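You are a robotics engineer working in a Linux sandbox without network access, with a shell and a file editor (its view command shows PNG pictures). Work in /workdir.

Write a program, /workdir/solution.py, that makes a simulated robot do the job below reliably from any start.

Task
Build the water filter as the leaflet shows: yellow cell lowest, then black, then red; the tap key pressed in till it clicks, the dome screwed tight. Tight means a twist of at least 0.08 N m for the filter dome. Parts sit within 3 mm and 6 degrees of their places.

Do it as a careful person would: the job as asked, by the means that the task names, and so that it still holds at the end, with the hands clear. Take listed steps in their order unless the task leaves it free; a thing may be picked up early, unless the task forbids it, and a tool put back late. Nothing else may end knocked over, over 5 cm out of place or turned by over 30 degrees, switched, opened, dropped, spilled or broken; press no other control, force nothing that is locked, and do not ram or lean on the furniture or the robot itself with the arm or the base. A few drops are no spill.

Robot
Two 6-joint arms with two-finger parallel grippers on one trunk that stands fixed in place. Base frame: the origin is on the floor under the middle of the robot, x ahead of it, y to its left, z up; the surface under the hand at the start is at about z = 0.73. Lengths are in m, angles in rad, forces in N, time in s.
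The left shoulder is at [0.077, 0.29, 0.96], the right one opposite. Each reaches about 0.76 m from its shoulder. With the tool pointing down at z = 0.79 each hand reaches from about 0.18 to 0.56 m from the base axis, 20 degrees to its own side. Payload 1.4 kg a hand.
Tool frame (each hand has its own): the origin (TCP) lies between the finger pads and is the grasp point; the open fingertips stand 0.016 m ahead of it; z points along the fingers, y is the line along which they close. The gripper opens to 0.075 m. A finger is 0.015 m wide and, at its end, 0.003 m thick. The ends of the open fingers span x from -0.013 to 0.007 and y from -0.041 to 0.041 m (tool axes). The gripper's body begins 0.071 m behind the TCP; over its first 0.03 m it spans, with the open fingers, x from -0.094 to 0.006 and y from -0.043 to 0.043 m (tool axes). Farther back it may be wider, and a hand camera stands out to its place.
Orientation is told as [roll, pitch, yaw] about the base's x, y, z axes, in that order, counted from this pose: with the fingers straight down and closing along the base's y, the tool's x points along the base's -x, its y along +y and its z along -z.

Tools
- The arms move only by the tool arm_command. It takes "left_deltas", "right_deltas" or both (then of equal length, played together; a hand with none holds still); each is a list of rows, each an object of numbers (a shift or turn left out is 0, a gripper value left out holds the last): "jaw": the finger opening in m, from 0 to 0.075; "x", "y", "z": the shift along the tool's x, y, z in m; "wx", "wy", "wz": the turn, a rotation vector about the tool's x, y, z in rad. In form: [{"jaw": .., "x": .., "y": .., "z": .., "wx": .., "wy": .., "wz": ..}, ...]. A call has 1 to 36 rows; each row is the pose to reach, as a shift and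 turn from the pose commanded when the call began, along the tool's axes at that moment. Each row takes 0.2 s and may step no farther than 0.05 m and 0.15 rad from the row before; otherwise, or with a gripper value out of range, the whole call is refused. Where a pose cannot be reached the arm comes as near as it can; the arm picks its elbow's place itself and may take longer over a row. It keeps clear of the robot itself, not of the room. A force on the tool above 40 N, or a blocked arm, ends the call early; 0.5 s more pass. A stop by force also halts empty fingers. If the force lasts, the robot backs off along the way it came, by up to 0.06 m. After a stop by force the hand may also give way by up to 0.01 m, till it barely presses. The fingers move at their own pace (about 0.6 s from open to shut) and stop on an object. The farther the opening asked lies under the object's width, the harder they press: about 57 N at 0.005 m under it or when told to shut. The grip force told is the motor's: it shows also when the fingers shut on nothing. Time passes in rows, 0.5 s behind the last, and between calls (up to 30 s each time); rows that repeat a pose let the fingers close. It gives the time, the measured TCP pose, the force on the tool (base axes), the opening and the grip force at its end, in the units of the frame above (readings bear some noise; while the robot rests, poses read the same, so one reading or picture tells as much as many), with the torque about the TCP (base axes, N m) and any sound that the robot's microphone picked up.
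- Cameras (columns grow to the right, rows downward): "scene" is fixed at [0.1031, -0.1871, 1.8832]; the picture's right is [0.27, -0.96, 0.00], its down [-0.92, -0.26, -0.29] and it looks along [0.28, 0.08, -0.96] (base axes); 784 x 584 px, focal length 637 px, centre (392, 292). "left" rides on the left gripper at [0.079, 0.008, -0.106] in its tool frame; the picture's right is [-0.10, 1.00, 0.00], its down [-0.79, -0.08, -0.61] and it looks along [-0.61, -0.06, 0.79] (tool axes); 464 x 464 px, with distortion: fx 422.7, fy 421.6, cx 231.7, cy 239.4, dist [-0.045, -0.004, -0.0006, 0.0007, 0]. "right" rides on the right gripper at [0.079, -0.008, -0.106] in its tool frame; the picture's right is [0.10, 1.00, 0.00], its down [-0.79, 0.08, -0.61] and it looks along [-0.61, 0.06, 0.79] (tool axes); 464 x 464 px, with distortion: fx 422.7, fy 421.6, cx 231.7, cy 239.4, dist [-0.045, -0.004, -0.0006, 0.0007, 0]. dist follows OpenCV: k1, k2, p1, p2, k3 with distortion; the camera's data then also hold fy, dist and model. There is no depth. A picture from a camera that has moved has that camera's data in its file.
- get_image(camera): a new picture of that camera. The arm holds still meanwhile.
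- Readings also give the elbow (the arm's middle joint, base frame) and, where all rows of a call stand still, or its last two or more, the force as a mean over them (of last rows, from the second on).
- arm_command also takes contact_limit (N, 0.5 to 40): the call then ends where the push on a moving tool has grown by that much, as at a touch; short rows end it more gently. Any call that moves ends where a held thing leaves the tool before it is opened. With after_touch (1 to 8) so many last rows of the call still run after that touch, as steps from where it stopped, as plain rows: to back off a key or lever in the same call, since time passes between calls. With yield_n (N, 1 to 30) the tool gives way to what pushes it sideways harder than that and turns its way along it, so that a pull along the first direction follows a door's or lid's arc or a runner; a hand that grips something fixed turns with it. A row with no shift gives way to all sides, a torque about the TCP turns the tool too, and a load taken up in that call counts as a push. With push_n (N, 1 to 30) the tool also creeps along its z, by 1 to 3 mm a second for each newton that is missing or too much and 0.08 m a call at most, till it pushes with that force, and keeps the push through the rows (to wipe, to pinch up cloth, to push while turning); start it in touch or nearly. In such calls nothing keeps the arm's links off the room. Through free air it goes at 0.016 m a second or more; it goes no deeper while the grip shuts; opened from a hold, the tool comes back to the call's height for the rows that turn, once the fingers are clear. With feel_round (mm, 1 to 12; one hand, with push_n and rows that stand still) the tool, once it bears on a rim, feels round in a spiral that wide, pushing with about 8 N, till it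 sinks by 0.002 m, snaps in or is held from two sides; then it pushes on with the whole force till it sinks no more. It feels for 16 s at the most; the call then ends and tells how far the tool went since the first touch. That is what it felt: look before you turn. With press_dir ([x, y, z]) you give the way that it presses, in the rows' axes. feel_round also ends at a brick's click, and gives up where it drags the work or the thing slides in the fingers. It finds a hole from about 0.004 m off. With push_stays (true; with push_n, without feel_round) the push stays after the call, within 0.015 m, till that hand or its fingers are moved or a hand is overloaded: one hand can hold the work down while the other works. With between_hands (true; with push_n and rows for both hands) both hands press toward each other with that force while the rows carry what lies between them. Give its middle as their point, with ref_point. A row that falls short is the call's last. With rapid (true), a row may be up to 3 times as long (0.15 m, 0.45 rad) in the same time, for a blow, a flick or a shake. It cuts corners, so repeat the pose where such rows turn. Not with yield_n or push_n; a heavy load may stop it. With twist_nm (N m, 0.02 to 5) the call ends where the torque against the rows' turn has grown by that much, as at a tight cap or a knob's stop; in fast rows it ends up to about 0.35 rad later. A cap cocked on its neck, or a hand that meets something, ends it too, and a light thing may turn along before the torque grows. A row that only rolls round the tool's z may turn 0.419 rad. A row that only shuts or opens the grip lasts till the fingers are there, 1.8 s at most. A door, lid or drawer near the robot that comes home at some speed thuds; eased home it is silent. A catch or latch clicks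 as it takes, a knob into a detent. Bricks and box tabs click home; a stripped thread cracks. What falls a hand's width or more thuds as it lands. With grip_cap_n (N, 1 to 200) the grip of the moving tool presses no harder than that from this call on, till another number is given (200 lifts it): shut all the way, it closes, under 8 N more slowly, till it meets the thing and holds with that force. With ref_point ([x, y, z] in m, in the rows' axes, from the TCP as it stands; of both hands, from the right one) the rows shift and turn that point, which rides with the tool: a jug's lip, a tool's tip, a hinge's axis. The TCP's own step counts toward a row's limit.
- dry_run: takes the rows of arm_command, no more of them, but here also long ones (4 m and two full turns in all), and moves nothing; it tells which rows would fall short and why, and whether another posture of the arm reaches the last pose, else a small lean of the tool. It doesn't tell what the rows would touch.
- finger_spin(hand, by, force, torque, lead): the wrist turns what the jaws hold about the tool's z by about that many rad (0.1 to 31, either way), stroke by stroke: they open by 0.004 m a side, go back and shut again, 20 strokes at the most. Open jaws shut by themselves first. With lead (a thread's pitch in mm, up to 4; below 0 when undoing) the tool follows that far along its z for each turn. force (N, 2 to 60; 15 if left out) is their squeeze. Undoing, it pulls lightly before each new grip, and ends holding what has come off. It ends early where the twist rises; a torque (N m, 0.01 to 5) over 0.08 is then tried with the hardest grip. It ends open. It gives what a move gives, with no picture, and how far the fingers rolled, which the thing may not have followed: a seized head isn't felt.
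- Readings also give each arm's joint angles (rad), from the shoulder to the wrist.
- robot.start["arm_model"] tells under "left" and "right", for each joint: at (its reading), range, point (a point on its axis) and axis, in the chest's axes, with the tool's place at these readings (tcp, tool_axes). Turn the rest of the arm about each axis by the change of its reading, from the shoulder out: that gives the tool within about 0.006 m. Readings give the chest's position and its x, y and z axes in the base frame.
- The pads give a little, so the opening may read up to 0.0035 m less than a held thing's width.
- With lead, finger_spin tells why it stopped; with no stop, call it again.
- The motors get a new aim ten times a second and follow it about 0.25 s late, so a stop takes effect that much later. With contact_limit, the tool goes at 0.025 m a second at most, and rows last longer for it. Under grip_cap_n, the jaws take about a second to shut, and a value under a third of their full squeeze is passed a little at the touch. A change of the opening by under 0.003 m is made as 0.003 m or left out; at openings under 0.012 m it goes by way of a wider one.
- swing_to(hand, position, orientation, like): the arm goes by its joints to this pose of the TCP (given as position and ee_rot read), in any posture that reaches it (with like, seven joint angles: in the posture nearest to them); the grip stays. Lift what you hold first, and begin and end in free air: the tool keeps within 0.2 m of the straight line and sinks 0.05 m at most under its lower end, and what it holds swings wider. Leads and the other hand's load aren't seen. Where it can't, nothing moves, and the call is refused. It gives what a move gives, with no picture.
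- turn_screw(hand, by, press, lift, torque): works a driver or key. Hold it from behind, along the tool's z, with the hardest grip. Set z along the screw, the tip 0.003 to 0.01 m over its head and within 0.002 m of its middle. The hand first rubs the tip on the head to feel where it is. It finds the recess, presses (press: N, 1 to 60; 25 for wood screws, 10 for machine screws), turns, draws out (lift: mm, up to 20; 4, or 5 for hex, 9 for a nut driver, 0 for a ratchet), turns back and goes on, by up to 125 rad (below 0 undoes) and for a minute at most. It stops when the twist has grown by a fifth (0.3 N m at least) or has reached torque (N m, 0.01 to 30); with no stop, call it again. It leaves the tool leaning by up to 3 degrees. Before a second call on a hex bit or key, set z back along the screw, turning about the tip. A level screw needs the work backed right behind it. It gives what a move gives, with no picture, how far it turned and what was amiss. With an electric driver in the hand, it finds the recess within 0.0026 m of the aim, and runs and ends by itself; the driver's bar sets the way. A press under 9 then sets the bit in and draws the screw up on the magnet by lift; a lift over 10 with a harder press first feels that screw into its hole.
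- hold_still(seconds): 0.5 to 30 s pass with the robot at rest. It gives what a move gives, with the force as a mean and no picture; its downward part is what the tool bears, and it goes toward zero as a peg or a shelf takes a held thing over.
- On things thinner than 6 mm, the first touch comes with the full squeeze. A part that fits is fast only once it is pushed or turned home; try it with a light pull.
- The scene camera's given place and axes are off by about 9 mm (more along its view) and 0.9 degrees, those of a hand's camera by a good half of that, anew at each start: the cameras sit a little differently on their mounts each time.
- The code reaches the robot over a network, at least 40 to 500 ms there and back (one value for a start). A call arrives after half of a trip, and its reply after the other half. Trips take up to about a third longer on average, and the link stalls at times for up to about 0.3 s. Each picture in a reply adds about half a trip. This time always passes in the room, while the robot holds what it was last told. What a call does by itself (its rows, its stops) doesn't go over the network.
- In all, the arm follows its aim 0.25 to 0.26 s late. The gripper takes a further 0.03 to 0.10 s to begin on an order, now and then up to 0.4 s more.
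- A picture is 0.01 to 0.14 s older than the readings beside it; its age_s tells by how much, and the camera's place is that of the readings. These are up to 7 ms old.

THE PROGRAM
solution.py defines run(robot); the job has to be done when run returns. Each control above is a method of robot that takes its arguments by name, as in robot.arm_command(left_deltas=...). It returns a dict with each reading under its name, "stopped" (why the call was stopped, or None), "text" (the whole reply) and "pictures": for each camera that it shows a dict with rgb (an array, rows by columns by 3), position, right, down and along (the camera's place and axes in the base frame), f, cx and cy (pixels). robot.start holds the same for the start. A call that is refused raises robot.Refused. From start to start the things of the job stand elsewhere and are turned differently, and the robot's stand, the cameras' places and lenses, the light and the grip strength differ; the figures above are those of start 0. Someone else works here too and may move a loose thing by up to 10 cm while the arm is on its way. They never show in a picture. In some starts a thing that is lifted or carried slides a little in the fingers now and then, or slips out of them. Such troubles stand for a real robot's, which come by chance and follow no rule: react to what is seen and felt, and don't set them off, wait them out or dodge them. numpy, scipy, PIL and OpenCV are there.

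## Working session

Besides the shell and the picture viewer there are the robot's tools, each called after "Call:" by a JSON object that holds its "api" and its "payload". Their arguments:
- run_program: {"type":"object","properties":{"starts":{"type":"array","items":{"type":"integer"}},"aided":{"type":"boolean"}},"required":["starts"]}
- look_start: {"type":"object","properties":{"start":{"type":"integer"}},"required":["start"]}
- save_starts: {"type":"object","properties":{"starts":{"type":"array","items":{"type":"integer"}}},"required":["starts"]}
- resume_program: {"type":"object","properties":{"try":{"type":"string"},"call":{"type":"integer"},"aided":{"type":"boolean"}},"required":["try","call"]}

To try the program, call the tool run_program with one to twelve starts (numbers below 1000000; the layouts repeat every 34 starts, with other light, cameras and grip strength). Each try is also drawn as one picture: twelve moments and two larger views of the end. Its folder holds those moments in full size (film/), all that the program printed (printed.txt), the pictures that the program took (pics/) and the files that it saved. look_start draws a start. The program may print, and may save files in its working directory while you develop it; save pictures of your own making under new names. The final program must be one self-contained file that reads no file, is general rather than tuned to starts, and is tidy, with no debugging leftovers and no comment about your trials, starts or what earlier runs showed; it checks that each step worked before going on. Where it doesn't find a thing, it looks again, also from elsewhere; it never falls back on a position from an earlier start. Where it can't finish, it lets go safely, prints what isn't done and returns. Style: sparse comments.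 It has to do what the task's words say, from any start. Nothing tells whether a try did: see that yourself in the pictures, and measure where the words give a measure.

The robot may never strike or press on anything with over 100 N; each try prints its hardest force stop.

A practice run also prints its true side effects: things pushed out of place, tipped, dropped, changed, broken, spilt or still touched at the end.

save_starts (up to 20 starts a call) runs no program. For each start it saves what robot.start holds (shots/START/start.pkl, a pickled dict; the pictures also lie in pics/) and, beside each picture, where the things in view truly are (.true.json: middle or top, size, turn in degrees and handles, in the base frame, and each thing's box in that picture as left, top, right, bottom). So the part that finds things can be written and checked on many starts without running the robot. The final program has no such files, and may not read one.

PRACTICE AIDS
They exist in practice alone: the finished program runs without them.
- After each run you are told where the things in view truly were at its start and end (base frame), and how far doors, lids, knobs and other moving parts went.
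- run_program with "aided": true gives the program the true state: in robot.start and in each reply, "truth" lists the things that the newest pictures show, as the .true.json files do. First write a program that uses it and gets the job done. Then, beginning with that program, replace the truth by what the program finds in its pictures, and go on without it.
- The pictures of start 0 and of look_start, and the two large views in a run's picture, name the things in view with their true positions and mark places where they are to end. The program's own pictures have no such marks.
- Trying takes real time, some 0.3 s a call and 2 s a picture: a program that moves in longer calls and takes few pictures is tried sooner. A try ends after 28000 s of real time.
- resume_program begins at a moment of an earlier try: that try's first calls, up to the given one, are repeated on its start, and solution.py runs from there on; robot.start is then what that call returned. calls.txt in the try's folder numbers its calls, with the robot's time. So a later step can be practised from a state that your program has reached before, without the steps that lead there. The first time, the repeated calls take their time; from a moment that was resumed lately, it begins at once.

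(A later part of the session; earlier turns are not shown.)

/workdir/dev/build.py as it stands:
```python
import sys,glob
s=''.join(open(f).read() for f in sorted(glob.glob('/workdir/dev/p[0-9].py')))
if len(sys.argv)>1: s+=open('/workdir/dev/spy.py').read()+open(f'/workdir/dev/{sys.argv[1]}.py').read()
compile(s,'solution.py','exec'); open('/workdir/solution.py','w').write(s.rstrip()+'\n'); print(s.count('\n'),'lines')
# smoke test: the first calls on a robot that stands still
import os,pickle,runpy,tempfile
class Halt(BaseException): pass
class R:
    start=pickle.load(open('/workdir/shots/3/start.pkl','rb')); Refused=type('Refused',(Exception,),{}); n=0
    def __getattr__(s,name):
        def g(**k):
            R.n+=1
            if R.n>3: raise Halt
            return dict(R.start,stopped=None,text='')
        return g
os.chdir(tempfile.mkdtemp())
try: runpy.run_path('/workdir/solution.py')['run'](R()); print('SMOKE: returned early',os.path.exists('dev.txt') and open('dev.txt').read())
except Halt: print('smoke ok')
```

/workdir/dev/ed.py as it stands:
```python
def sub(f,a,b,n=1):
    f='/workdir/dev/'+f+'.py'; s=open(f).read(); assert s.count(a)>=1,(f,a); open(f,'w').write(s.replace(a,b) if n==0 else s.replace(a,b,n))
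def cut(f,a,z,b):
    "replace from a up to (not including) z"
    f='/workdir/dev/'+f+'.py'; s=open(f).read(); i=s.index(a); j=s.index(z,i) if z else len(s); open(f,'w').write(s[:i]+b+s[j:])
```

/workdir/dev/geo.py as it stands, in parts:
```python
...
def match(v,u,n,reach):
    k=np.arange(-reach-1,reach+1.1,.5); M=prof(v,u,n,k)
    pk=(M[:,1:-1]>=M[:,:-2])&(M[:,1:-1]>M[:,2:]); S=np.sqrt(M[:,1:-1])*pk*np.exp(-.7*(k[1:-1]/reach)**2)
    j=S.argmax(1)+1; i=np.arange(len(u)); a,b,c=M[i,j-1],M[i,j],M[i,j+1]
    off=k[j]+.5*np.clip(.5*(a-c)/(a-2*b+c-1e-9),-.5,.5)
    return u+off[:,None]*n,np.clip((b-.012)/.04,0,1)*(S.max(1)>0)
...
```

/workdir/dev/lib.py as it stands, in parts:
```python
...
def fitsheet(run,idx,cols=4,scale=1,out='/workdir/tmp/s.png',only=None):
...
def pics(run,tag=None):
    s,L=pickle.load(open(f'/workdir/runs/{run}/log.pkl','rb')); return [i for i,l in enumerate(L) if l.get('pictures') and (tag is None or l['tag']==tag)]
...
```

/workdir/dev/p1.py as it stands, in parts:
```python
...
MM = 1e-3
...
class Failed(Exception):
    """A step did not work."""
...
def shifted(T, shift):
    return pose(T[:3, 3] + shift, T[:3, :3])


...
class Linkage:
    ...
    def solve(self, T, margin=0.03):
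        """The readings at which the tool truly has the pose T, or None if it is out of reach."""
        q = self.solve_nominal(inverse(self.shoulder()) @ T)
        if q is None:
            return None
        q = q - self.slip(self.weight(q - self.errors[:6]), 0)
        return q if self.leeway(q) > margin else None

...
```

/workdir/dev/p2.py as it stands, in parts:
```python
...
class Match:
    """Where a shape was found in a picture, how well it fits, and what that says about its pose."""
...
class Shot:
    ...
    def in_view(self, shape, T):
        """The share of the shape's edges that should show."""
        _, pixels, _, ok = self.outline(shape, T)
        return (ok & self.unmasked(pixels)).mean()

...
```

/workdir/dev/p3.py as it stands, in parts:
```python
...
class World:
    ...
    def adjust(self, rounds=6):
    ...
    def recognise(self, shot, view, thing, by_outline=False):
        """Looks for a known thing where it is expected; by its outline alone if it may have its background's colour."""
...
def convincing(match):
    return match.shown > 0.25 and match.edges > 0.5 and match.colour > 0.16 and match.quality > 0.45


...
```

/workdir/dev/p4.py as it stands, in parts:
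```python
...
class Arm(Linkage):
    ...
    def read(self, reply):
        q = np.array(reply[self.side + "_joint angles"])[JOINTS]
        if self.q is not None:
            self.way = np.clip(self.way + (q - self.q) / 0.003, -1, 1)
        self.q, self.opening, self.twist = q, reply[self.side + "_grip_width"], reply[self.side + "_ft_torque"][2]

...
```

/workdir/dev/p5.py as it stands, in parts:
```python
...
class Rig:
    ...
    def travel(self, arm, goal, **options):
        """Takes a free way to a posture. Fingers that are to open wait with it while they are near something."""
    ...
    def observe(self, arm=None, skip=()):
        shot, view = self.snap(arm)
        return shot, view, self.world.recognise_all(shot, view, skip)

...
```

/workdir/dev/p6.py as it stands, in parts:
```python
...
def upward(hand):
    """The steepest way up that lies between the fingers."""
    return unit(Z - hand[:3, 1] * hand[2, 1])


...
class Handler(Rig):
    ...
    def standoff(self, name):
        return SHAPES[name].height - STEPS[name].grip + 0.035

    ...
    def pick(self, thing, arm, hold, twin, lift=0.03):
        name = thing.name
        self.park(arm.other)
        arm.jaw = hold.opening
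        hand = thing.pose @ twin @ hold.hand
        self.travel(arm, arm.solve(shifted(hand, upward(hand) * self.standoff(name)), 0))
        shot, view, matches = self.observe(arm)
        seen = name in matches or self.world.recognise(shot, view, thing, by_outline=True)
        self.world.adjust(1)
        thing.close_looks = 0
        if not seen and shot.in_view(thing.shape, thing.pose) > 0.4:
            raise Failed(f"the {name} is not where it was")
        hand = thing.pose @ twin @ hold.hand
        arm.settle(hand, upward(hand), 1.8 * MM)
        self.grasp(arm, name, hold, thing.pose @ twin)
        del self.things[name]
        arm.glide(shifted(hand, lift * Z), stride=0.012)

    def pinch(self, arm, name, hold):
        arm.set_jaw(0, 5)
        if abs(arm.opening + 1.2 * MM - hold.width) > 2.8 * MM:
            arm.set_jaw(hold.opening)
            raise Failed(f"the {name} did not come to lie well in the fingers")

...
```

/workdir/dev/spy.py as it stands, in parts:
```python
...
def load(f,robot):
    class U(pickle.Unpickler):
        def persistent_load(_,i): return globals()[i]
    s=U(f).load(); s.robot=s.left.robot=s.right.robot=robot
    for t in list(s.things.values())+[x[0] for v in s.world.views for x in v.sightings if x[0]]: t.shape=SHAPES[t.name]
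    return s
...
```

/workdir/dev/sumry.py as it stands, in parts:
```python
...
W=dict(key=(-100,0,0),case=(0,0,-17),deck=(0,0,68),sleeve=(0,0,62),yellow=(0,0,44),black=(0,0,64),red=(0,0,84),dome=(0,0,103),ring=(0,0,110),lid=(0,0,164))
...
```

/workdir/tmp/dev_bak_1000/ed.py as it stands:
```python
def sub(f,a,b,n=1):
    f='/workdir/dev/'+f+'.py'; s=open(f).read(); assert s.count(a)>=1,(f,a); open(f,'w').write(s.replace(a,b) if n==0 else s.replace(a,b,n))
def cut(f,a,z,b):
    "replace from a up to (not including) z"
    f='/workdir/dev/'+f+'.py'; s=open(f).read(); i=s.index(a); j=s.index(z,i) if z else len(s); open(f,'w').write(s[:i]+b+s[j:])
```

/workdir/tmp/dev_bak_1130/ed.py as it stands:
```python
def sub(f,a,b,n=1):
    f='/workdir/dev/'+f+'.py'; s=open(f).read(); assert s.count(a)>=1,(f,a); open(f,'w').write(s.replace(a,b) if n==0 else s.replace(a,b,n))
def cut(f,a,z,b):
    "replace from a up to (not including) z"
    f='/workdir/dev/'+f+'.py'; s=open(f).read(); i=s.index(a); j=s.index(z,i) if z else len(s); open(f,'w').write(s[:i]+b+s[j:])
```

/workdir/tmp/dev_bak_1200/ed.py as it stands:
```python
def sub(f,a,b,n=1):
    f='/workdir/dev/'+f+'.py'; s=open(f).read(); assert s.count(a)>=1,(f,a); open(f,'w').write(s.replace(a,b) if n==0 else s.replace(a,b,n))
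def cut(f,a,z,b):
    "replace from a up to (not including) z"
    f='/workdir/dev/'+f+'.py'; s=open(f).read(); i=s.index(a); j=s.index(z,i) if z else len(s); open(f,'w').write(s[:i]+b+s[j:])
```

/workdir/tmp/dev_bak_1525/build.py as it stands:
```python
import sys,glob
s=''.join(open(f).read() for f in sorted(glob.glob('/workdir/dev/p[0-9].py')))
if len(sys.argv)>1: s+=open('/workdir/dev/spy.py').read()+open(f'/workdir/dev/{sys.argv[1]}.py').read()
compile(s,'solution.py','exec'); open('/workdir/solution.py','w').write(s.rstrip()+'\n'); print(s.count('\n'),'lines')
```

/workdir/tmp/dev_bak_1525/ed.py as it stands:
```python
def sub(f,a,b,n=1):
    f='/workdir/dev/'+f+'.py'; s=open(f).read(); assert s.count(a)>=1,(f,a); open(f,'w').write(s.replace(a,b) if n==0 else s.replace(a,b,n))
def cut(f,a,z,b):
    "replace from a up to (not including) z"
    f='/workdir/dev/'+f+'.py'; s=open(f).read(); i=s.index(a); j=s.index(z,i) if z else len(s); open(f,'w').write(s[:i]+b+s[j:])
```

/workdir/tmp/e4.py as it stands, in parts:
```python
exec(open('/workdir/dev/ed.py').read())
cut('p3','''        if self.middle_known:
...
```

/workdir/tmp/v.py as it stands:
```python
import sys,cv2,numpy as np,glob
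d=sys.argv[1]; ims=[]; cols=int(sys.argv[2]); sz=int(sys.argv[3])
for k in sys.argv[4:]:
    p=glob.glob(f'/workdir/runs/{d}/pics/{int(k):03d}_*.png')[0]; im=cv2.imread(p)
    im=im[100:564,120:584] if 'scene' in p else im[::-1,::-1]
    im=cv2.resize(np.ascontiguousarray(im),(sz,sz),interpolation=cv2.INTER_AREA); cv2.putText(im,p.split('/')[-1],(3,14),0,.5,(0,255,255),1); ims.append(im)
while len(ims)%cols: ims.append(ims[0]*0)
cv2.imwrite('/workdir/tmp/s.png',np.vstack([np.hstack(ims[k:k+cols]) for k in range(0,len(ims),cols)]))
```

Call:
{"api": "run_program", "payload": {"starts": [306,316,317,318,319,320,321,322,323,324], "aided": true}}

```text
start 306: the program ran to its end; ended at 780 s after 391 calls; force stops 0; side effects: none; picture: runs/026_start306/film.png
truly, at the start (base frame, m): mineral stone case middle [0.52, 0.14, 0.765], turned -90.0 degrees; filter deck middle [0.385, 0.175, 0.755], turned -90.0 degrees; cartridge sleeve middle [0.303, -0.02, 0.774], turned 49.0 degrees; sand cell middle [0.319, -0.194, 0.752], turned -147.0 degrees; charcoal cell middle [0.585, -0.145, 0.752], turned 146.0 degrees; resin cell middle [0.581, -0.255, 0.752], turned -18.0 degrees; tank ring middle [0.385, 0.363, 0.784], turned -84.0 degrees; tank lid middle [0.452, -0.419, 0.761], turned -134.0 degrees; tap key middle [0.365, -0.25, 0.752], turned -9.0 degrees; filter dome middle [0.489, -0.141, 0.771], turned 179.0 degrees; filter tank middle [0.461, 0.0, 0.804], turned -90.0 degrees; teak board middle [0.46, 0.0, 0.742], turned -90.0 degrees; red checked towel middle [0.424, -0.737, 0.751], its own corners [[0.417, -0.645, 0.731], [0.355, -0.778, 0.731], [0.43, -0.826, 0.741], [0.454, -0.665, 0.731]], 25% lying open; wooden tray middle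 [-0.02, -0.615, 0.741], turned 0.0 degrees
truly, at the end (base frame, m): mineral stone case middle [0.479, -0.001, 0.787], turned -105.0 degrees; filter deck middle [0.479, 0.001, 0.872], turned -133.0 degrees; tank ring middle [0.479, 0.0, 0.914], turned -125.0 degrees; tank lid middle [0.48, 0.001, 0.968], turned -74.0 degrees; tap key middle [0.38, 0.0, 0.804], turned 90.0 degrees; filter dome middle [0.479, 0.001, 0.907], turned 90.0 degrees; red checked towel middle [0.424, -0.737, 0.751], its own corners [[0.417, -0.645, 0.731], [0.355, -0.778, 0.731], [0.43, -0.826, 0.741], [0.454, -0.665, 0.731]], 25% lying open
cpu 128

start 316: the program ran to its end; ended at 825 s after 404 calls; force stops 0; side effects: none; picture: runs/026_start316/film.png
truly, at the start (base frame, m): mineral stone case middle [0.377, 0.372, 0.765], turned -114.0 degrees; filter deck middle [0.385, 0.175, 0.755], turned -90.0 degrees; cartridge sleeve middle [0.569, 0.221, 0.774], turned 180.0 degrees; sand cell middle [0.568, -0.42, 0.752], turned -125.0 degrees; charcoal cell middle [0.599, -0.216, 0.752], turned 165.0 degrees; resin cell middle [0.332, -0.231, 0.752], turned 57.0 degrees; tank ring middle [0.558, 0.363, 0.784], turned -116.0 degrees; tank lid middle [0.385, -0.375, 0.761], turned 170.0 degrees; tap key middle [0.564, -0.345, 0.752], turned -177.0 degrees; filter dome middle [0.296, -0.144, 0.771], turned 102.0 degrees; filter tank middle [0.461, 0.0, 0.804], turned -90.0 degrees; teak board middle [0.46, 0.0, 0.742], turned -90.0 degrees; red checked towel middle [0.424, -0.737, 0.751], its own corners [[0.417, -0.645, 0.731], [0.355, -0.778, 0.731], [0.43, -0.826, 0.741], [0.454, -0.665, 0.731]], 25% lying open
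truly, at the end (base frame, m): mineral stone case middle [0.48, 0.0, 0.787], turned -159.0 degrees; filter deck middle [0.48, 0.001, 0.872], turned -137.0 degrees; tank ring middle [0.479, 0.0, 0.914], turned -158.0 degrees; tank lid middle [0.479, -0.001, 0.968], turned -145.0 degrees; tap key middle [0.381, 0.0, 0.804], turned 91.0 degrees; filter dome middle [0.48, 0.001, 0.907], turned 10.0 degrees; red checked towel middle [0.424, -0.737, 0.751], its own corners [[0.417, -0.645, 0.731], [0.355, -0.778, 0.731], [0.43, -0.826, 0.741], [0.454, -0.665, 0.731]], 25% lying open
the black is not where it was; trying again
cpu 138

start 317: the program ran to its end; ended at 751 s after 414 calls; force stops 0; side effects: none; picture: runs/026_start317/film.png
truly, at the start (base frame, m): mineral stone case middle [0.344, -0.028, 0.765], turned 107.0 degrees; filter deck middle [0.435, 0.225, 0.755], turned -90.0 degrees; cartridge sleeve middle [0.606, 0.206, 0.774], turned 14.0 degrees; sand cell middle [0.615, -0.218, 0.752], turned 176.0 degrees; charcoal cell middle [0.413, -0.104, 0.752], turned 170.0 degrees; resin cell middle [0.571, -0.391, 0.747], turned -171.0 degrees; tank ring middle [0.595, 0.397, 0.784], turned -83.0 degrees; tank lid middle [0.399, -0.318, 0.761], turned -72.0 degrees; tap key middle [0.356, -0.101, 0.752], turned 117.0 degrees; filter dome middle [0.485, -0.113, 0.771], turned 17.0 degrees; filter tank middle [0.511, 0.05, 0.804], turned -90.0 degrees; teak board middle [0.51, 0.05, 0.742], turned -90.0 degrees; wooden tray middle [0.03, -0.565, 0.741], turned 0.0 degrees; red checked towel middle [0.474, -0.687, 0.751], its own corners [[0.467, -0.595, 0.731], [0.405, -0.728, 0.731], [0.48, -0.776, 0.741], [0.504, -0.615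, 0.731]], 25% lying open
truly, at the end (base frame, m): mineral stone case middle [0.53, 0.049, 0.787], turned 167.0 degrees; filter deck middle [0.532, 0.05, 0.872], turned 150.0 degrees; tank ring middle [0.531, 0.049, 0.914], turned -109.0 degrees; tank lid middle [0.532, 0.049, 0.968], turned -43.0 degrees; tap key middle [0.431, 0.05, 0.804], turned 89.0 degrees; filter dome middle [0.532, 0.05, 0.907], turned -27.0 degrees
cpu 127

start 318: the program ran to its end; ended at 724 s after 381 calls; force stops 0; side effects: none; picture: runs/026_start318/film.png
truly, at the start (base frame, m): mineral stone case middle [0.57, 0.196, 0.765], turned -21.0 degrees; filter deck middle [0.385, 0.225, 0.755], turned -90.0 degrees; cartridge sleeve middle [0.564, 0.275, 0.774], turned -171.0 degrees; sand cell middle [0.541, -0.362, 0.752], turned 48.0 degrees; charcoal cell middle [0.598, -0.14, 0.752], turned -80.0 degrees; resin cell middle [0.329, 0.046, 0.752], turned -153.0 degrees; tank ring middle [0.409, 0.436, 0.784], turned -23.0 degrees; tank lid middle [0.393, -0.362, 0.761], turned -69.0 degrees; tap key middle [0.348, -0.183, 0.752], turned 34.0 degrees; filter dome middle [0.308, -0.088, 0.771], turned -64.0 degrees; filter tank middle [0.461, 0.05, 0.804], turned -90.0 degrees; teak board middle [0.46, 0.05, 0.742], turned -90.0 degrees; red checked towel middle [0.424, -0.687, 0.751], its own corners [[0.417, -0.595, 0.731], [0.355, -0.728, 0.731], [0.43, -0.776, 0.741], [0.454, -0.615, 0.731]], 25% lying open; wooden tray middle [-0.02, -0.565, 0.741], turned 0.0 degrees
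truly, at the end (base frame, m): mineral stone case middle [0.479, 0.05, 0.787], turned -36.0 degrees; filter deck middle [0.481, 0.05, 0.872], turned -120.0 degrees; tank ring middle [0.48, 0.049, 0.914], turned -81.0 degrees; tank lid middle [0.481, 0.049, 0.968], turned -9.0 degrees; tap key middle [0.38, 0.05, 0.804], turned 89.0 degrees; filter dome middle [0.481, 0.05, 0.907], turned -137.0 degrees
cpu 113

start 319: the program ran to its end; ended at 789 s after 438 calls; force stops 0; side effects: none; picture: runs/026_start319/film.png
truly, at the start (base frame, m): mineral stone case middle [0.52, 0.14, 0.765], turned -90.0 degrees; filter deck middle [0.385, 0.175, 0.755], turned -90.0 degrees; cartridge sleeve middle [0.548, 0.212, 0.774], turned 102.0 degrees; sand cell middle [0.6, -0.352, 0.752], turned -102.0 degrees; charcoal cell middle [0.426, -0.185, 0.752], turned 101.0 degrees; resin cell middle [0.31, -0.133, 0.752], turned 169.0 degrees; tank ring middle [0.485, 0.364, 0.784], turned -94.0 degrees; tank lid middle [0.367, -0.324, 0.761], turned -178.0 degrees; tap key middle [0.604, -0.277, 0.752], turned -56.0 degrees; filter dome middle [0.527, -0.387, 0.771], turned 28.0 degrees; filter tank middle [0.461, 0.0, 0.804], turned -90.0 degrees; teak board middle [0.46, 0.0, 0.742], turned -90.0 degrees; red checked towel middle [0.424, -0.737, 0.751], its own corners [[0.417, -0.645, 0.731], [0.355, -0.778, 0.731], [0.43, -0.826, 0.741], [0.454, -0.665, 0.731]], 25% lying open; wooden tray middle [-0.02, -0.615, 0.741], turned 0.0 degrees
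truly, at the end (base frame, m): mineral stone case middle [0.479, -0.001, 0.787], turned -105.0 degrees; filter deck middle [0.48, 0.001, 0.872], turned -178.0 degrees; tank ring middle [0.479, 0.001, 0.914], turned -121.0 degrees; tank lid middle [0.478, 0.001, 0.968], turned -147.0 degrees; tap key middle [0.38, 0.0, 0.804], turned 89.0 degrees; filter dome middle [0.48, 0.001, 0.907], turned -45.0 degrees; filter tank middle [0.461, 0.0, 0.804], turned -90.0 degrees; teak board middle [0.46, 0.0, 0.742], turned -90.0 degrees
the ring does not sit right; trying again
cpu 151

start 320: the program ran to its end; ended at 754 s after 390 calls; force stops 0; side effects: none; picture: runs/026_start320/film.png
truly, at the start (base frame, m): mineral stone case middle [0.499, 0.295, 0.765], turned 114.0 degrees; filter deck middle [0.332, 0.285, 0.755], turned 11.0 degrees; cartridge sleeve middle [0.544, 0.375, 0.774], turned -78.0 degrees; sand cell middle [0.479, -0.127, 0.752], turned 158.0 degrees; charcoal cell middle [0.416, -0.054, 0.752], turned -134.0 degrees; resin cell middle [0.374, -0.313, 0.752], turned 37.0 degrees; tank ring middle [0.42, 0.473, 0.784], turned -2.0 degrees; tank lid middle [0.314, -0.19, 0.761], turned 89.0 degrees; tap key middle [0.511, -0.257, 0.752], turned 139.0 degrees; filter dome middle [0.252, 0.041, 0.771], turned 57.0 degrees; filter tank middle [0.411, 0.1, 0.804], turned -90.0 degrees; teak board middle [0.41, 0.1, 0.742], turned -90.0 degrees; red checked towel middle [0.374, -0.637, 0.751], its own corners [[0.367, -0.545, 0.731], [0.305, -0.678, 0.731], [0.38, -0.726, 0.741], [0.404, -0.565, 0.731]], 25% lying open
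truly, at the end (base frame, m): mineral stone case middle [0.43, 0.1, 0.787], turned 83.0 degrees; filter deck middle [0.431, 0.101, 0.872], turned -22.0 degrees; tank ring middle [0.429, 0.101, 0.914], turned -46.0 degrees; tank lid middle [0.43, 0.1, 0.968], turned 165.0 degrees; tap key middle [0.33, 0.1, 0.804], turned 92.0 degrees; filter dome middle [0.431, 0.101, 0.907], turned -103.0 degrees; filter tank middle [0.411, 0.1, 0.804], turned -90.0 degrees; teak board middle [0.41, 0.1, 0.742], turned -90.0 degrees; red checked towel middle [0.374, -0.637, 0.751], its own corners [[0.367, -0.545, 0.731], [0.305, -0.678, 0.731], [0.38, -0.726, 0.741], [0.404, -0.565, 0.731]], 25% lying open
the deck slipped out of the fingers; trying again
cpu 153

start 321: the program ran to its end; ended at 812 s after 406 calls; force stops 0; side effects: none; picture: runs/026_start321/film.png
truly, at the start (base frame, m): mineral stone case middle [0.496, 0.249, 0.765], turned 88.0 degrees; filter deck middle [0.335, 0.225, 0.755], turned -90.0 degrees; cartridge sleeve middle [0.54, 0.341, 0.774], turned 12.0 degrees; sand cell middle [0.517, -0.312, 0.752], turned -81.0 degrees; charcoal cell middle [0.536, -0.257, 0.752], turned 174.0 degrees; resin cell middle [0.265, 0.052, 0.752], turned 128.0 degrees; tank ring middle [0.303, 0.422, 0.784], turned 163.0 degrees; tank lid middle [0.32, -0.311, 0.761], turned 22.0 degrees; tap key middle [0.424, -0.11, 0.752], turned 50.0 degrees; filter dome middle [0.312, -0.1, 0.771], turned -49.0 degrees; filter tank middle [0.411, 0.05, 0.804], turned -90.0 degrees; teak board middle [0.41, 0.05, 0.742], turned -90.0 degrees; red checked towel middle [0.374, -0.687, 0.751], its own corners [[0.367, -0.595, 0.731], [0.305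, -0.728, 0.731], [0.38, -0.776, 0.741], [0.404, -0.615, 0.731]], 25% lying open; filter leaflet middle [0.691, -0.26, 0.863], turned -90.0 degrees
truly, at the end (base frame, m): mineral stone case middle [0.429, 0.05, 0.787], turned 57.0 degrees; filter deck middle [0.431, 0.05, 0.872], turned -102.0 degrees; tank ring middle [0.429, 0.05, 0.914], turned 75.0 degrees; tank lid middle [0.43, 0.051, 0.968], turned 45.0 degrees; tap key middle [0.33, 0.05, 0.804], turned 90.0 degrees; filter dome middle [0.431, 0.05, 0.907], turned -122.0 degrees; filter tank middle [0.411, 0.05, 0.804], turned -90.0 degrees; teak board middle [0.41, 0.05, 0.742], turned -90.0 degrees
the lid slipped out of the fingers; trying again
cpu 176

start 322: the program ran to its end; ended at 740 s after 391 calls; force stops 0; side effects: none; picture: runs/026_start322/film.png
truly, at the start (base frame, m): mineral stone case middle [0.589, 0.306, 0.765], turned -81.0 degrees; filter deck middle [0.385, 0.175, 0.755], turned -90.0 degrees; cartridge sleeve middle [0.545, 0.13, 0.774], turned 99.0 degrees; sand cell middle [0.607, -0.086, 0.752], turned -171.0 degrees; charcoal cell middle [0.581, -0.259, 0.752], turned -176.0 degrees; resin cell middle [0.446, -0.189, 0.752], turned -132.0 degrees; tank ring middle [0.366, 0.362, 0.784], turned 141.0 degrees; tank lid middle [0.385, -0.31, 0.761], turned -90.0 degrees; tap key middle [0.505, -0.417, 0.752], turned 176.0 degrees; filter dome middle [0.298, -0.183, 0.771], turned -114.0 degrees; filter tank middle [0.461, 0.0, 0.804], turned -90.0 degrees; teak board middle [0.46, 0.0, 0.742], turned -90.0 degrees; red checked towel middle [0.424, -0.737, 0.751], its own corners [[0.417, -0.645, 0.731], [0.355, -0.778, 0.731],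 [0.431, -0.826, 0.741], [0.454, -0.665, 0.731]], 25% lying open; wooden tray middle [-0.02, -0.615, 0.741], turned 0.0 degrees
truly, at the end (base frame, m): mineral stone case middle [0.48, 0.0, 0.787], turned -112.0 degrees; filter deck middle [0.481, 0.001, 0.872], turned -122.0 degrees; tank ring middle [0.479, 0.0, 0.914], turned 87.0 degrees; tank lid middle [0.479, 0.0, 0.968], turned -61.0 degrees; tap key middle [0.38, 0.0, 0.804], turned 89.0 degrees; filter dome middle [0.481, 0.001, 0.907], turned 157.0 degrees
cpu 124

start 323: the program ran to its end; ended at 887 s after 397 calls; force stops 0; side effects: none; picture: runs/026_start323/film.png
truly, at the start (base frame, m): mineral stone case middle [0.287, 0.14, 0.765], turned 16.0 degrees; filter deck middle [0.385, 0.275, 0.755], turned -90.0 degrees; cartridge sleeve middle [0.604, 0.302, 0.774], turned 4.0 degrees; sand cell middle [0.517, -0.199, 0.752], turned 113.0 degrees; charcoal cell middle [0.401, -0.056, 0.752], turned 101.0 degrees; resin cell middle [0.568, -0.236, 0.752], turned 0.0 degrees; tank ring middle [0.484, 0.475, 0.784], turned -170.0 degrees; tank lid middle [0.341, -0.203, 0.761], turned -26.0 degrees; tap key middle [0.337, -0.074, 0.752], turned -43.0 degrees; filter dome middle [0.508, -0.345, 0.768], turned 166.0 degrees; filter tank middle [0.461, 0.1, 0.804], turned -90.0 degrees; red checked towel middle [0.424, -0.637, 0.751], its own corners [[0.417, -0.545, 0.731], [0.355, -0.678, 0.731], [0.43, -0.726, 0.741], [0.454, -0.565, 0.731]], 25% lying open; teak board middle [0.46, 0.1, 0.742], turned -90.0 degrees; wooden tray middle [-0.02, -0.515, 0.741], turned 0.0 degrees
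truly, at the end (base frame, m): mineral stone case middle [0.479, 0.1, 0.787], turned 46.0 degrees; filter deck middle [0.479, 0.1, 0.872], turned -149.0 degrees; tank ring middle [0.479, 0.101, 0.914], turned 148.0 degrees; tank lid middle [0.479, 0.1, 0.968], turned 19.0 degrees; tap key middle [0.38, 0.1, 0.804], turned 89.0 degrees; filter dome middle [0.479, 0.1, 0.907], turned 150.0 degrees; red checked towel middle [0.424, -0.637, 0.751], its own corners [[0.417, -0.545, 0.731], [0.355, -0.678, 0.731], [0.43, -0.726, 0.741], [0.454, -0.565, 0.731]], 25% lying open
the dome is not where it was; trying again
cpu 130

start 324: the program ran to its end; ended at 739 s after 416 calls; force stops 0; side effects: none; picture: runs/026_start324/film.png
truly, at the start (base frame, m): mineral stone case middle [0.485, -0.152, 0.765], turned 136.0 degrees; filter deck middle [0.439, 0.208, 0.755], turned -8.0 degrees; cartridge sleeve middle [0.65, 0.147, 0.774], turned 78.0 degrees; sand cell middle [0.373, -0.206, 0.752], turned 98.0 degrees; charcoal cell middle [0.386, -0.306, 0.752], turned -125.0 degrees; resin cell middle [0.577, -0.133, 0.752], turned 118.0 degrees; tank ring middle [0.469, 0.406, 0.784], turned -115.0 degrees; tank lid middle [0.51, -0.394, 0.761], turned 166.0 degrees; tap key middle [0.342, 0.067, 0.752], turned -26.0 degrees; filter dome middle [0.335, -0.086, 0.771], turned -113.0 degrees; filter tank middle [0.511, 0.0, 0.804], turned -90.0 degrees; teak board middle [0.51, 0.0, 0.742], turned -90.0 degrees; wooden tray middle [0.03, -0.615, 0.741], turned 0.0 degrees; red checked towel middle [0.474, -0.737, 0.751], its own corners [[0.467, -0.645, 0.731], [0.405, -0.778, 0.731], [0.48, -0.826, 0.741], [0.504, -0.665, 0.731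]], 25% lying open
truly, at the end (base frame, m): mineral stone case middle [0.531, 0.0, 0.787], turned 152.0 degrees; filter deck middle [0.53, 0.001, 0.872], turned -51.0 degrees; tank ring middle [0.53, 0.001, 0.914], turned -139.0 degrees; tank lid middle [0.53, 0.002, 0.968], turned -149.0 degrees; tap key middle [0.43, 0.0, 0.804], turned 92.0 degrees; filter dome middle [0.53, 0.001, 0.907], turned 175.0 degrees
cpu 118
```

```bash
cd /workdir; python dev/sumry.py 026; grep -c inspect runs/026*/dev.txt | tr '\n' ' '; grep -h "survey missing" runs/026*/dev.txt | tr '\n' ' '
```

```text
## 026_start306 calls 391 tank moved [0. 0.] 0.0 key yaw 90.0 ok 
   sleeve [138 299s] gauge 1 SLID [ 7.1 0.1 -5.8 -0.6 135.5 -0.6]
   sleeve [143 316s] enter lean 0.11 depth 52.3 short -0.1 [-1.3 -1.9 -9. 9.1]
   ring [342 677s] gauge 1 SLID [ 3.5 1.3 -4.9 -28.2 3.4 15.7]
## 026_start316 calls 404 tank moved [1. 0.] 0.0 key yaw 91.0 ok 
   black [172 359s] FAIL in pick : the black is not where it was @ ['pick:1570']
## 026_start317 calls 414 tank moved [ 1. -1.] 0.0 key yaw 89.0 ok 
   key [68 143s] gauge 1 SLID [ -0.4 -0.3 0.4 -9. 8.6 -22.1]
   key [82 176s] enter lean 0.25 depth 9.5 short -0.9 [ 0.4 0.5 -2.9 -6.7]
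## 026_start318 calls 381 tank moved [0. 0.] 0.0 key yaw 89.0 ok 
## 026_start319 calls 438 tank moved [0. 0.] 0.0 key yaw 89.0 ok 
   ring [370 639s] FAIL in fit : the ring does not sit right @ ['fit:2015']
## 026_start320 calls 390 tank moved [0. 0.] 0.0 key yaw 92.0 ok 
   deck [106 233s] [stop] stopped in row 4 (left hand): the held thing left the tool; the commanded pose is now the measured one
   deck [106 233s] FAIL in fit : the deck slipped out of the fingers @ ['fit:2011', 'insert:1909', 'travel:1263', '_follow:2182']
## 026_start321 calls 406 tank moved [0. 0.] 0.0 key yaw 90.0 ok 
   lid [367 736s] [stop] stopped in row 5 (right hand): the held thing left the tool; the commanded pose is now the measured one
   lid [367 736s] FAIL in fit : the lid slipped out of the fingers @ ['fit:2011', 'insert:1909', 'travel:1263', '_follow:2182']
## 026_start322 calls 391 tank moved [0. 0.] 0.0 key yaw 89.0 ok 
   ring [342 643s] gauge 1 SLID [ 2.3 1.9 -5.8 -28.5 -11.1 19.2]
## 026_start323 calls 397 tank moved [0. 0.] 0.0 key yaw 89.0 ok 
   key [74 189s] enter lean 0.25 depth 9.5 short -0.7 [-0.7 0.4 0.3 1.1]
   dome [207 466s] FAIL in pick : the dome is not where it was @ ['pick:1570']
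   dome [239 556s] enter lean -0.09 depth 13.7 short -1.7 [ 0.2 -1.3 -16.4 10.3]
## 026_start324 calls 416 tank moved [0. 0.] 0.0 key yaw 92.0 ok 
   ring [367 644s] gauge 1 SLID [ 3.2 1.8 -5.8 -31.6 -9.3 18.5]
runs/026_start306/dev.txt:0 runs/026_start316/dev.txt:1 runs/026_start317/dev.txt:1 runs/026_start318/dev.txt:0 runs/026_start319/dev.txt:1 runs/026_start320/dev.txt:2 runs/026_start321/dev.txt:1 runs/026_start322/dev.txt:0 runs/026_start323/dev.txt:1 runs/026_start324/dev.txt:0 [35 108s] survey missing [] [35 98s] survey missing [] [40 101s] survey missing [] [35 97s] survey missing [] [35 91s] survey missing [] [35 121s] survey missing [] [35 155s] survey missing [] [35 102s] survey missing [] [35 107s] survey missing [] [35 88s] survey missing [] 
```

```bash
cd /workdir && for s in 319 306 322 324; do echo "## $s"; sed -n '/== ring/,/== lid/p' runs/026_start$s/dev.txt | cut -c1-170; done; python - <<'E'
exec(open('/workdir/dev/lib.py').read())
run='026_start319'; P=[i for i in pics(run,'ring')]; print(P)
fitsheet(run,[i for i in P if 355<=i<=385][:8],4,.9,only=['ring'])
E
```

```text
## 319
[344 593s] == ring
[351 605s]  pick ring left awk 0.62 w 0.0/0.0 [-0.8  0.7 -3.9]
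[352 605s]   gauge 0  [-0.  0.  0. -0.  0.  0.]
[356 612s]   gauge 0  [ 0.  0. -0.  0. -0. -0.]
[358 616s]   gauge 0  [-0.  -0.  -0.  -0.  -0.2  0.4]
[362 626s]  enter lean 0 depth 7.7 short -16.3 [-12.2  10.   42.3  53.2]
[370 639s]  check ring False False true ([-90, 358, -20], 0, -94.0)
[370 639s]   FAIL in fit : the ring does not sit right @ ['fit:2015']
[378 652s]  check ring False False true ([-90, 358, -20], 0, -94.0)
[384 678s]  inspect ring [0.394 0.36  0.785] True ('tilt 0', array([-92.7, 357.5, -19.7])) ([-90, 358, -20], 0, -94.0)
[389 702s]  pick ring left awk 0.62 w 3.3/3.3 [-1.5  1.7 -8.1]
[390 702s]   gauge 1  [  2.3   0.2  -2.3 -11.9  -2.6  -5.7]
[402 728s]  enter lean 0 depth 7.7 short -1.4 [0.2 0.9 5.3 5.9]
[408 738s]  check ring True [-0.8  0.5  0.5  1.7  1. ] true ([-1, 1, 110], 0, -121.0)
[408 738s] == lid
## 306
[334 663s] == ring
[341 677s]  pick ring left awk 0.62 w 3.2/3.1 [-2.4 -0.9 -4.6]
[342 677s]   gauge 1 SLID [  3.5   1.3  -4.9 -28.2   3.4  15.7]
[355 708s]  enter lean 0 depth 7.7 short -0.4 [0.7 1.  5.2 9.4]
[358 712s]  check ring True [ 0.9  2.6 -0.1 -2.3  1.2] true ([0, 1, 110], 0, -126.0)
[358 712s] == lid
## 322
[333 627s] == ring
[341 643s]  pick ring left awk 0.75 w 3.5/3.5 [ 0.1 -0.  -0.3]
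[342 643s]   gauge 1 SLID [  2.3   1.9  -5.8 -28.5 -11.1  19.2]
[355 672s]  enter lean 0 depth 7.7 short -0.6 [ 0.2 -0.2  7.6  9.1]
[358 676s]  check ring True [ 2.4  0.5  0.2 -1.4 -0.8] true ([2, 0, 110], 0, 86.0)
[358 676s] == lid
## 324
[359 631s] == ring
[366 644s]  pick ring left awk 0.75 w 3.6/3.6 [-0.9 -0.2  0.7]
[367 644s]   gauge 1 SLID [  3.2   1.8  -5.8 -31.6  -9.3  18.5]
[380 673s]  enter lean 0 depth 7.7 short -0.4 [ 0.1  1.4 10.5  6.6]
[383 676s]  check ring True [ 1.4  0.   0.1 -1.4 -0.3] true ([2, 0, 110], 0, -139.0)
[383 676s] == lid
[345, 347, 351, 354, 355, 357, 364, 367, 369, 375, 377, 379, 381, 383, 385, 389, 392, 393, 395, 404, 407]
```

View /workdir/tmp/s.png

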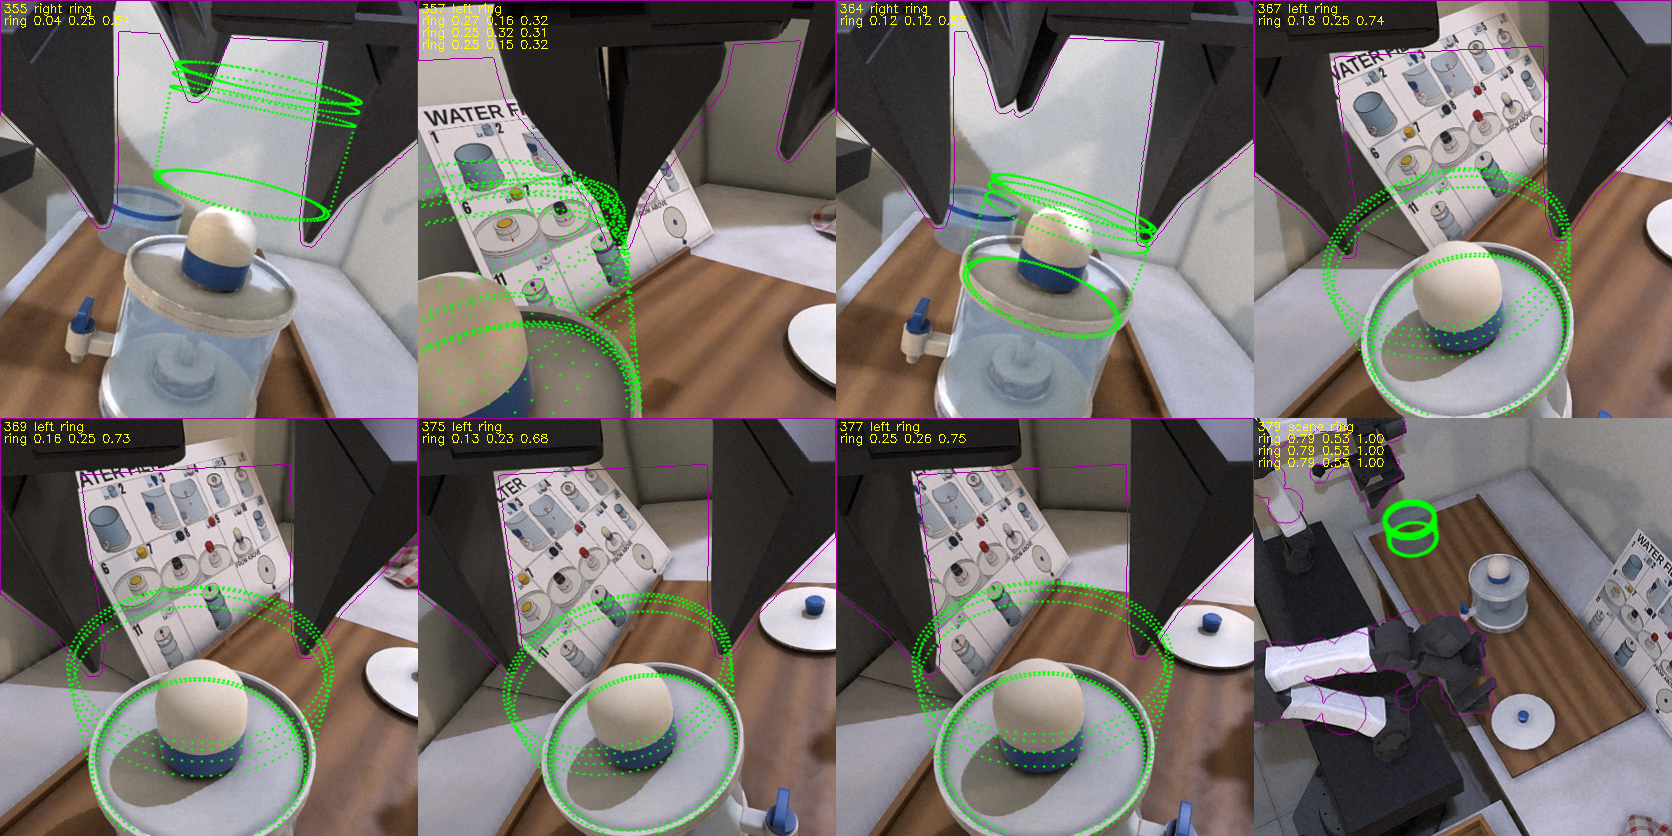

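```bash
cd /workdir && cat > tmp/k6.py <<'E'
exec(open('/workdir/dev/lib.py').read())
import re,collections
S=collections.defaultdict(list); W=collections.defaultdict(list)
for d in sorted(glob.glob('/workdir/runs/019_*')+glob.glob('/workdir/runs/02[0236]_*')):
    try: F=pickle.load(open(d+'/fits.pkl','rb'))
    except Exception: continue
    idx=sorted({f[0] for f in F})
    for l in open(d+'/dev.txt'):
        if m:=re.match(r'\[(\d+) \d+s\]  pick (\w+) (\w+) awk (\S+) w (\S+)/',l):
            i=max(k for k in idx if k<int(m[1])); fs=[f for f in F if f[0]==i and f[1]==m[2]]; W[m[2]].append(float(m[5]))
            f=fs[0] if fs else (0,0,0,0,0,0); M=Match(None,*f[3:6]); ok=convincing(M) or M.shown>.25 and M.edges>.72
            S[m[2]].append((ok,*f[3:6]))
            if not ok: print(d[-12:],m[2],i,np.round(f[3:6],2),m[5])
for n,v in S.items():
    v=np.array(v); print(n,len(v),'edges',np.percentile(v[:,1],[0,10,50]).round(2),'colour',np.percentile(v[:,2],[0,10,50]).round(2),'shown',np.percentile(v[:,3],[0,10,50]).round(2),'w',np.percentile(W[n],[0,10,50,100]))
E
python tmp/k6.py
```

```text
019_start123 red 181 [0 0 0] 31.4
020_start125 black 163 [0.69 0.18 0.36] 31.1
022_start187 dome 201 [0.46 0.43 0.36] 57.3
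026_start319 ring 347 [0.06 0.03 0.37] 0.0
key 48 edges [0.63 0.69 0.75] colour [0.82 0.87 0.9 ] shown [0.65 1.   1.  ] w [12.2 12.3 12.5 12.7]
case 48 edges [0.77 0.86 0.92] colour [0.54 0.74 0.86] shown [0.55 0.84 0.94] w [12.3 12.5 12.6 13. ]
deck 49 edges [0.73 0.78 0.84] colour [0.81 0.82 0.84] shown [0.72 0.74 0.79] w [48.3 48.6 48.7 49.1]
sleeve 47 edges [0.72 0.8  0.84] colour [0.47 0.64 0.73] shown [0.68 0.81 0.9 ] w [47.  47.1 47.5 47.9]
yellow 48 edges [0.74 0.79 0.84] colour [0.77 0.82 0.88] shown [1. 1. 1.] w [31.  31.1 31.3 31.5]
black 47 edges [0.69 0.73 0.82] colour [0.18 0.71 0.86] shown [0.36 1.   1.  ] w [31.  31.1 31.3 31.6]
red 49 edges [0.   0.78 0.84] colour [0.   0.82 0.9 ] shown [0. 1. 1.] w [31.  31.1 31.3 31.6]
dome 49 edges [0.46 0.84 0.91] colour [0.04 0.62 0.81] shown [0.36 0.43 0.69] w [56.3  56.58 56.9  57.5 ]
ring 48 edges [0.06 0.6  0.63] colour [0.03 0.37 0.49] shown [0.3  0.35 0.41] w [0.  3.  3.4 3.8]
lid 55 edges [0.87 0.89 0.92] colour [0.74 0.8  0.88] shown [0.61 0.64 0.66] w [23.9 24.  24.4 24.7]
```

```bash
cd /workdir && python - <<'E'
exec(open('/workdir/dev/ed.py').read())
sub('p6',"        if abs(arm.opening + 1.2 * MM - hold.width) > 2.8 * MM:","        if not max(hold.width / 2, hold.width - 4 * MM) < arm.opening < hold.width + 1.6 * MM:")
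sub('p6',"shot.in_view(thing.shape, thing.pose) > 0.4:","shot.in_view(thing.shape, thing.pose) > 0.28 + self.whim:")
E
ls runs/024_start311/pics | grep png | sed -n 20,34p | tr '\n' ' '; python tmp/v.py 024_start311 5 330 $(ls runs/024_start311/pics | grep png | sed -n 21,30p | cut -c1-3)
```

```text
043_right.png 046_scene.png 049_right.png 053_scene.png 056_right.png 058_right.png 061_right.png 064_right.png 067_scene.png 070_right.png 072_right.png 075_right.png 080_right.png 084_right.png 085_left.png 
```

View /workdir/tmp/s.png

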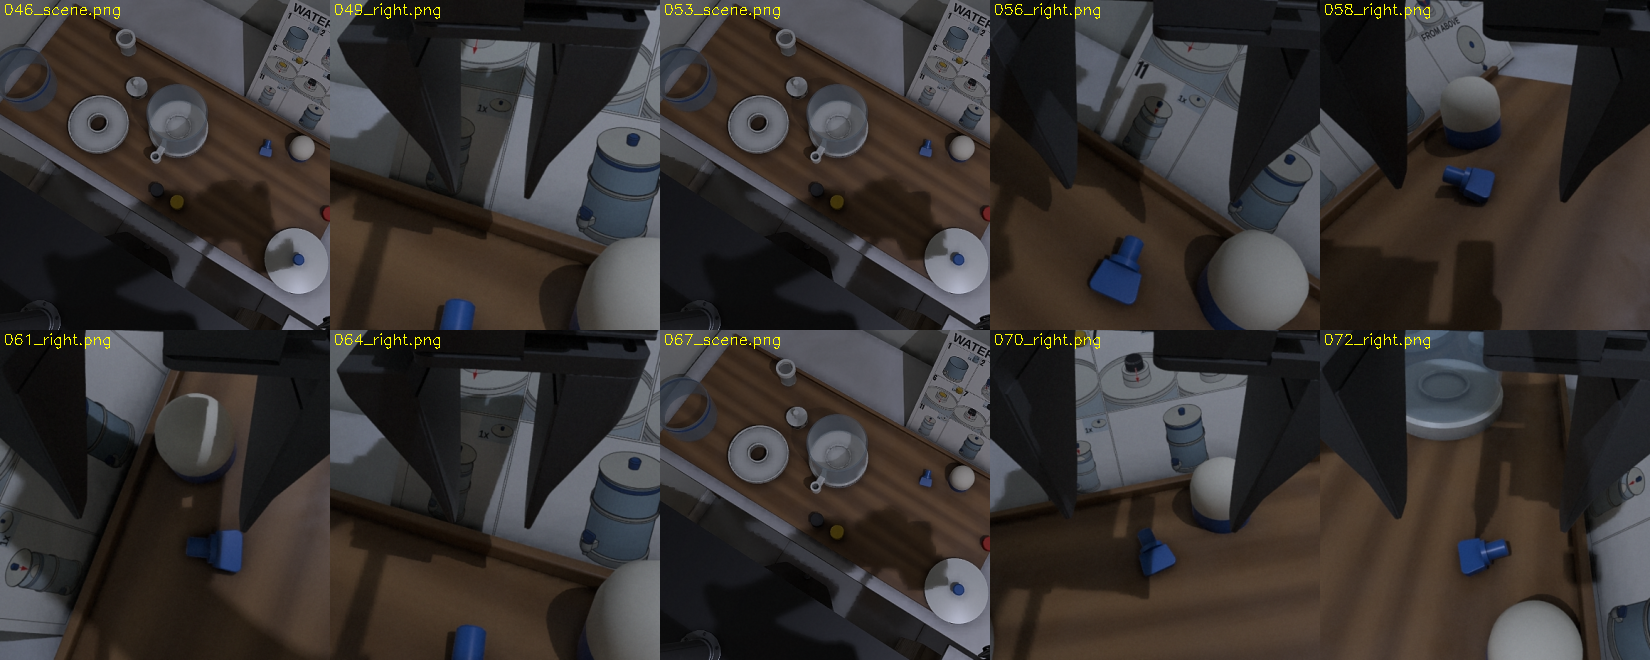

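```bash
cd /workdir && python - <<'E'
exec(open('/workdir/dev/ed.py').read())
cut('p6',"        self.travel(arm, arm.solve(shifted(hand, upward(hand) * self.standoff(name)), 0))\n        shot, view","            raise Failed(f\"the {name} is not where",'''        for closer in (0, 0.02):
            self.travel(arm, arm.solve(shifted(hand, upward(hand) * (self.standoff(name) - closer)), 0))
            shot, view, matches = self.observe(arm)
            seen = name in matches or self.world.recognise(shot, view, thing, by_outline=True)
            shown = shot.in_view(thing.shape, thing.pose)
            if seen or shown > 0.6:
                break
        self.world.adjust(1)
        thing.close_looks = 0
        if not seen and shown > 0.28 + self.whim:
''')
E
sed -n '/    def pick(self/,/    def grasp/p' dev/p6.py; python dev/build.py x7
```

```text
    def pick(self, thing, arm, hold, twin, lift=0.03):
        name = thing.name
        self.park(arm.other)
        arm.jaw = hold.opening
        hand = thing.pose @ twin @ hold.hand
        for closer in (0, 0.02):
            self.travel(arm, arm.solve(shifted(hand, upward(hand) * (self.standoff(name) - closer)), 0))
            shot, view, matches = self.observe(arm)
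            seen = name in matches or self.world.recognise(shot, view, thing, by_outline=True)
            shown = shot.in_view(thing.shape, thing.pose)
            if seen or shown > 0.6:
                break
        self.world.adjust(1)
        thing.close_looks = 0
        if not seen and shown > 0.28 + self.whim:
            raise Failed(f"the {name} is not where it was")
        hand = thing.pose @ twin @ hold.hand
        arm.settle(hand, upward(hand), 1.8 * MM)
        self.grasp(arm, name, hold, thing.pose @ twin)
        del self.things[name]
        arm.glide(shifted(hand, lift * Z), stride=0.012)

    def pinch(self, arm, name, hold):
        arm.set_jaw(0, 5)
        if not max(hold.width / 2, hold.width - 4 * MM) < arm.opening < hold.width + 1.6 * MM:
            arm.set_jaw(hold.opening)
            raise Failed(f"the {name} did not come to lie well in the fingers")

    def grasp(self, arm, name, hold, T):
2240 lines
cpu 25
smoke ok
```

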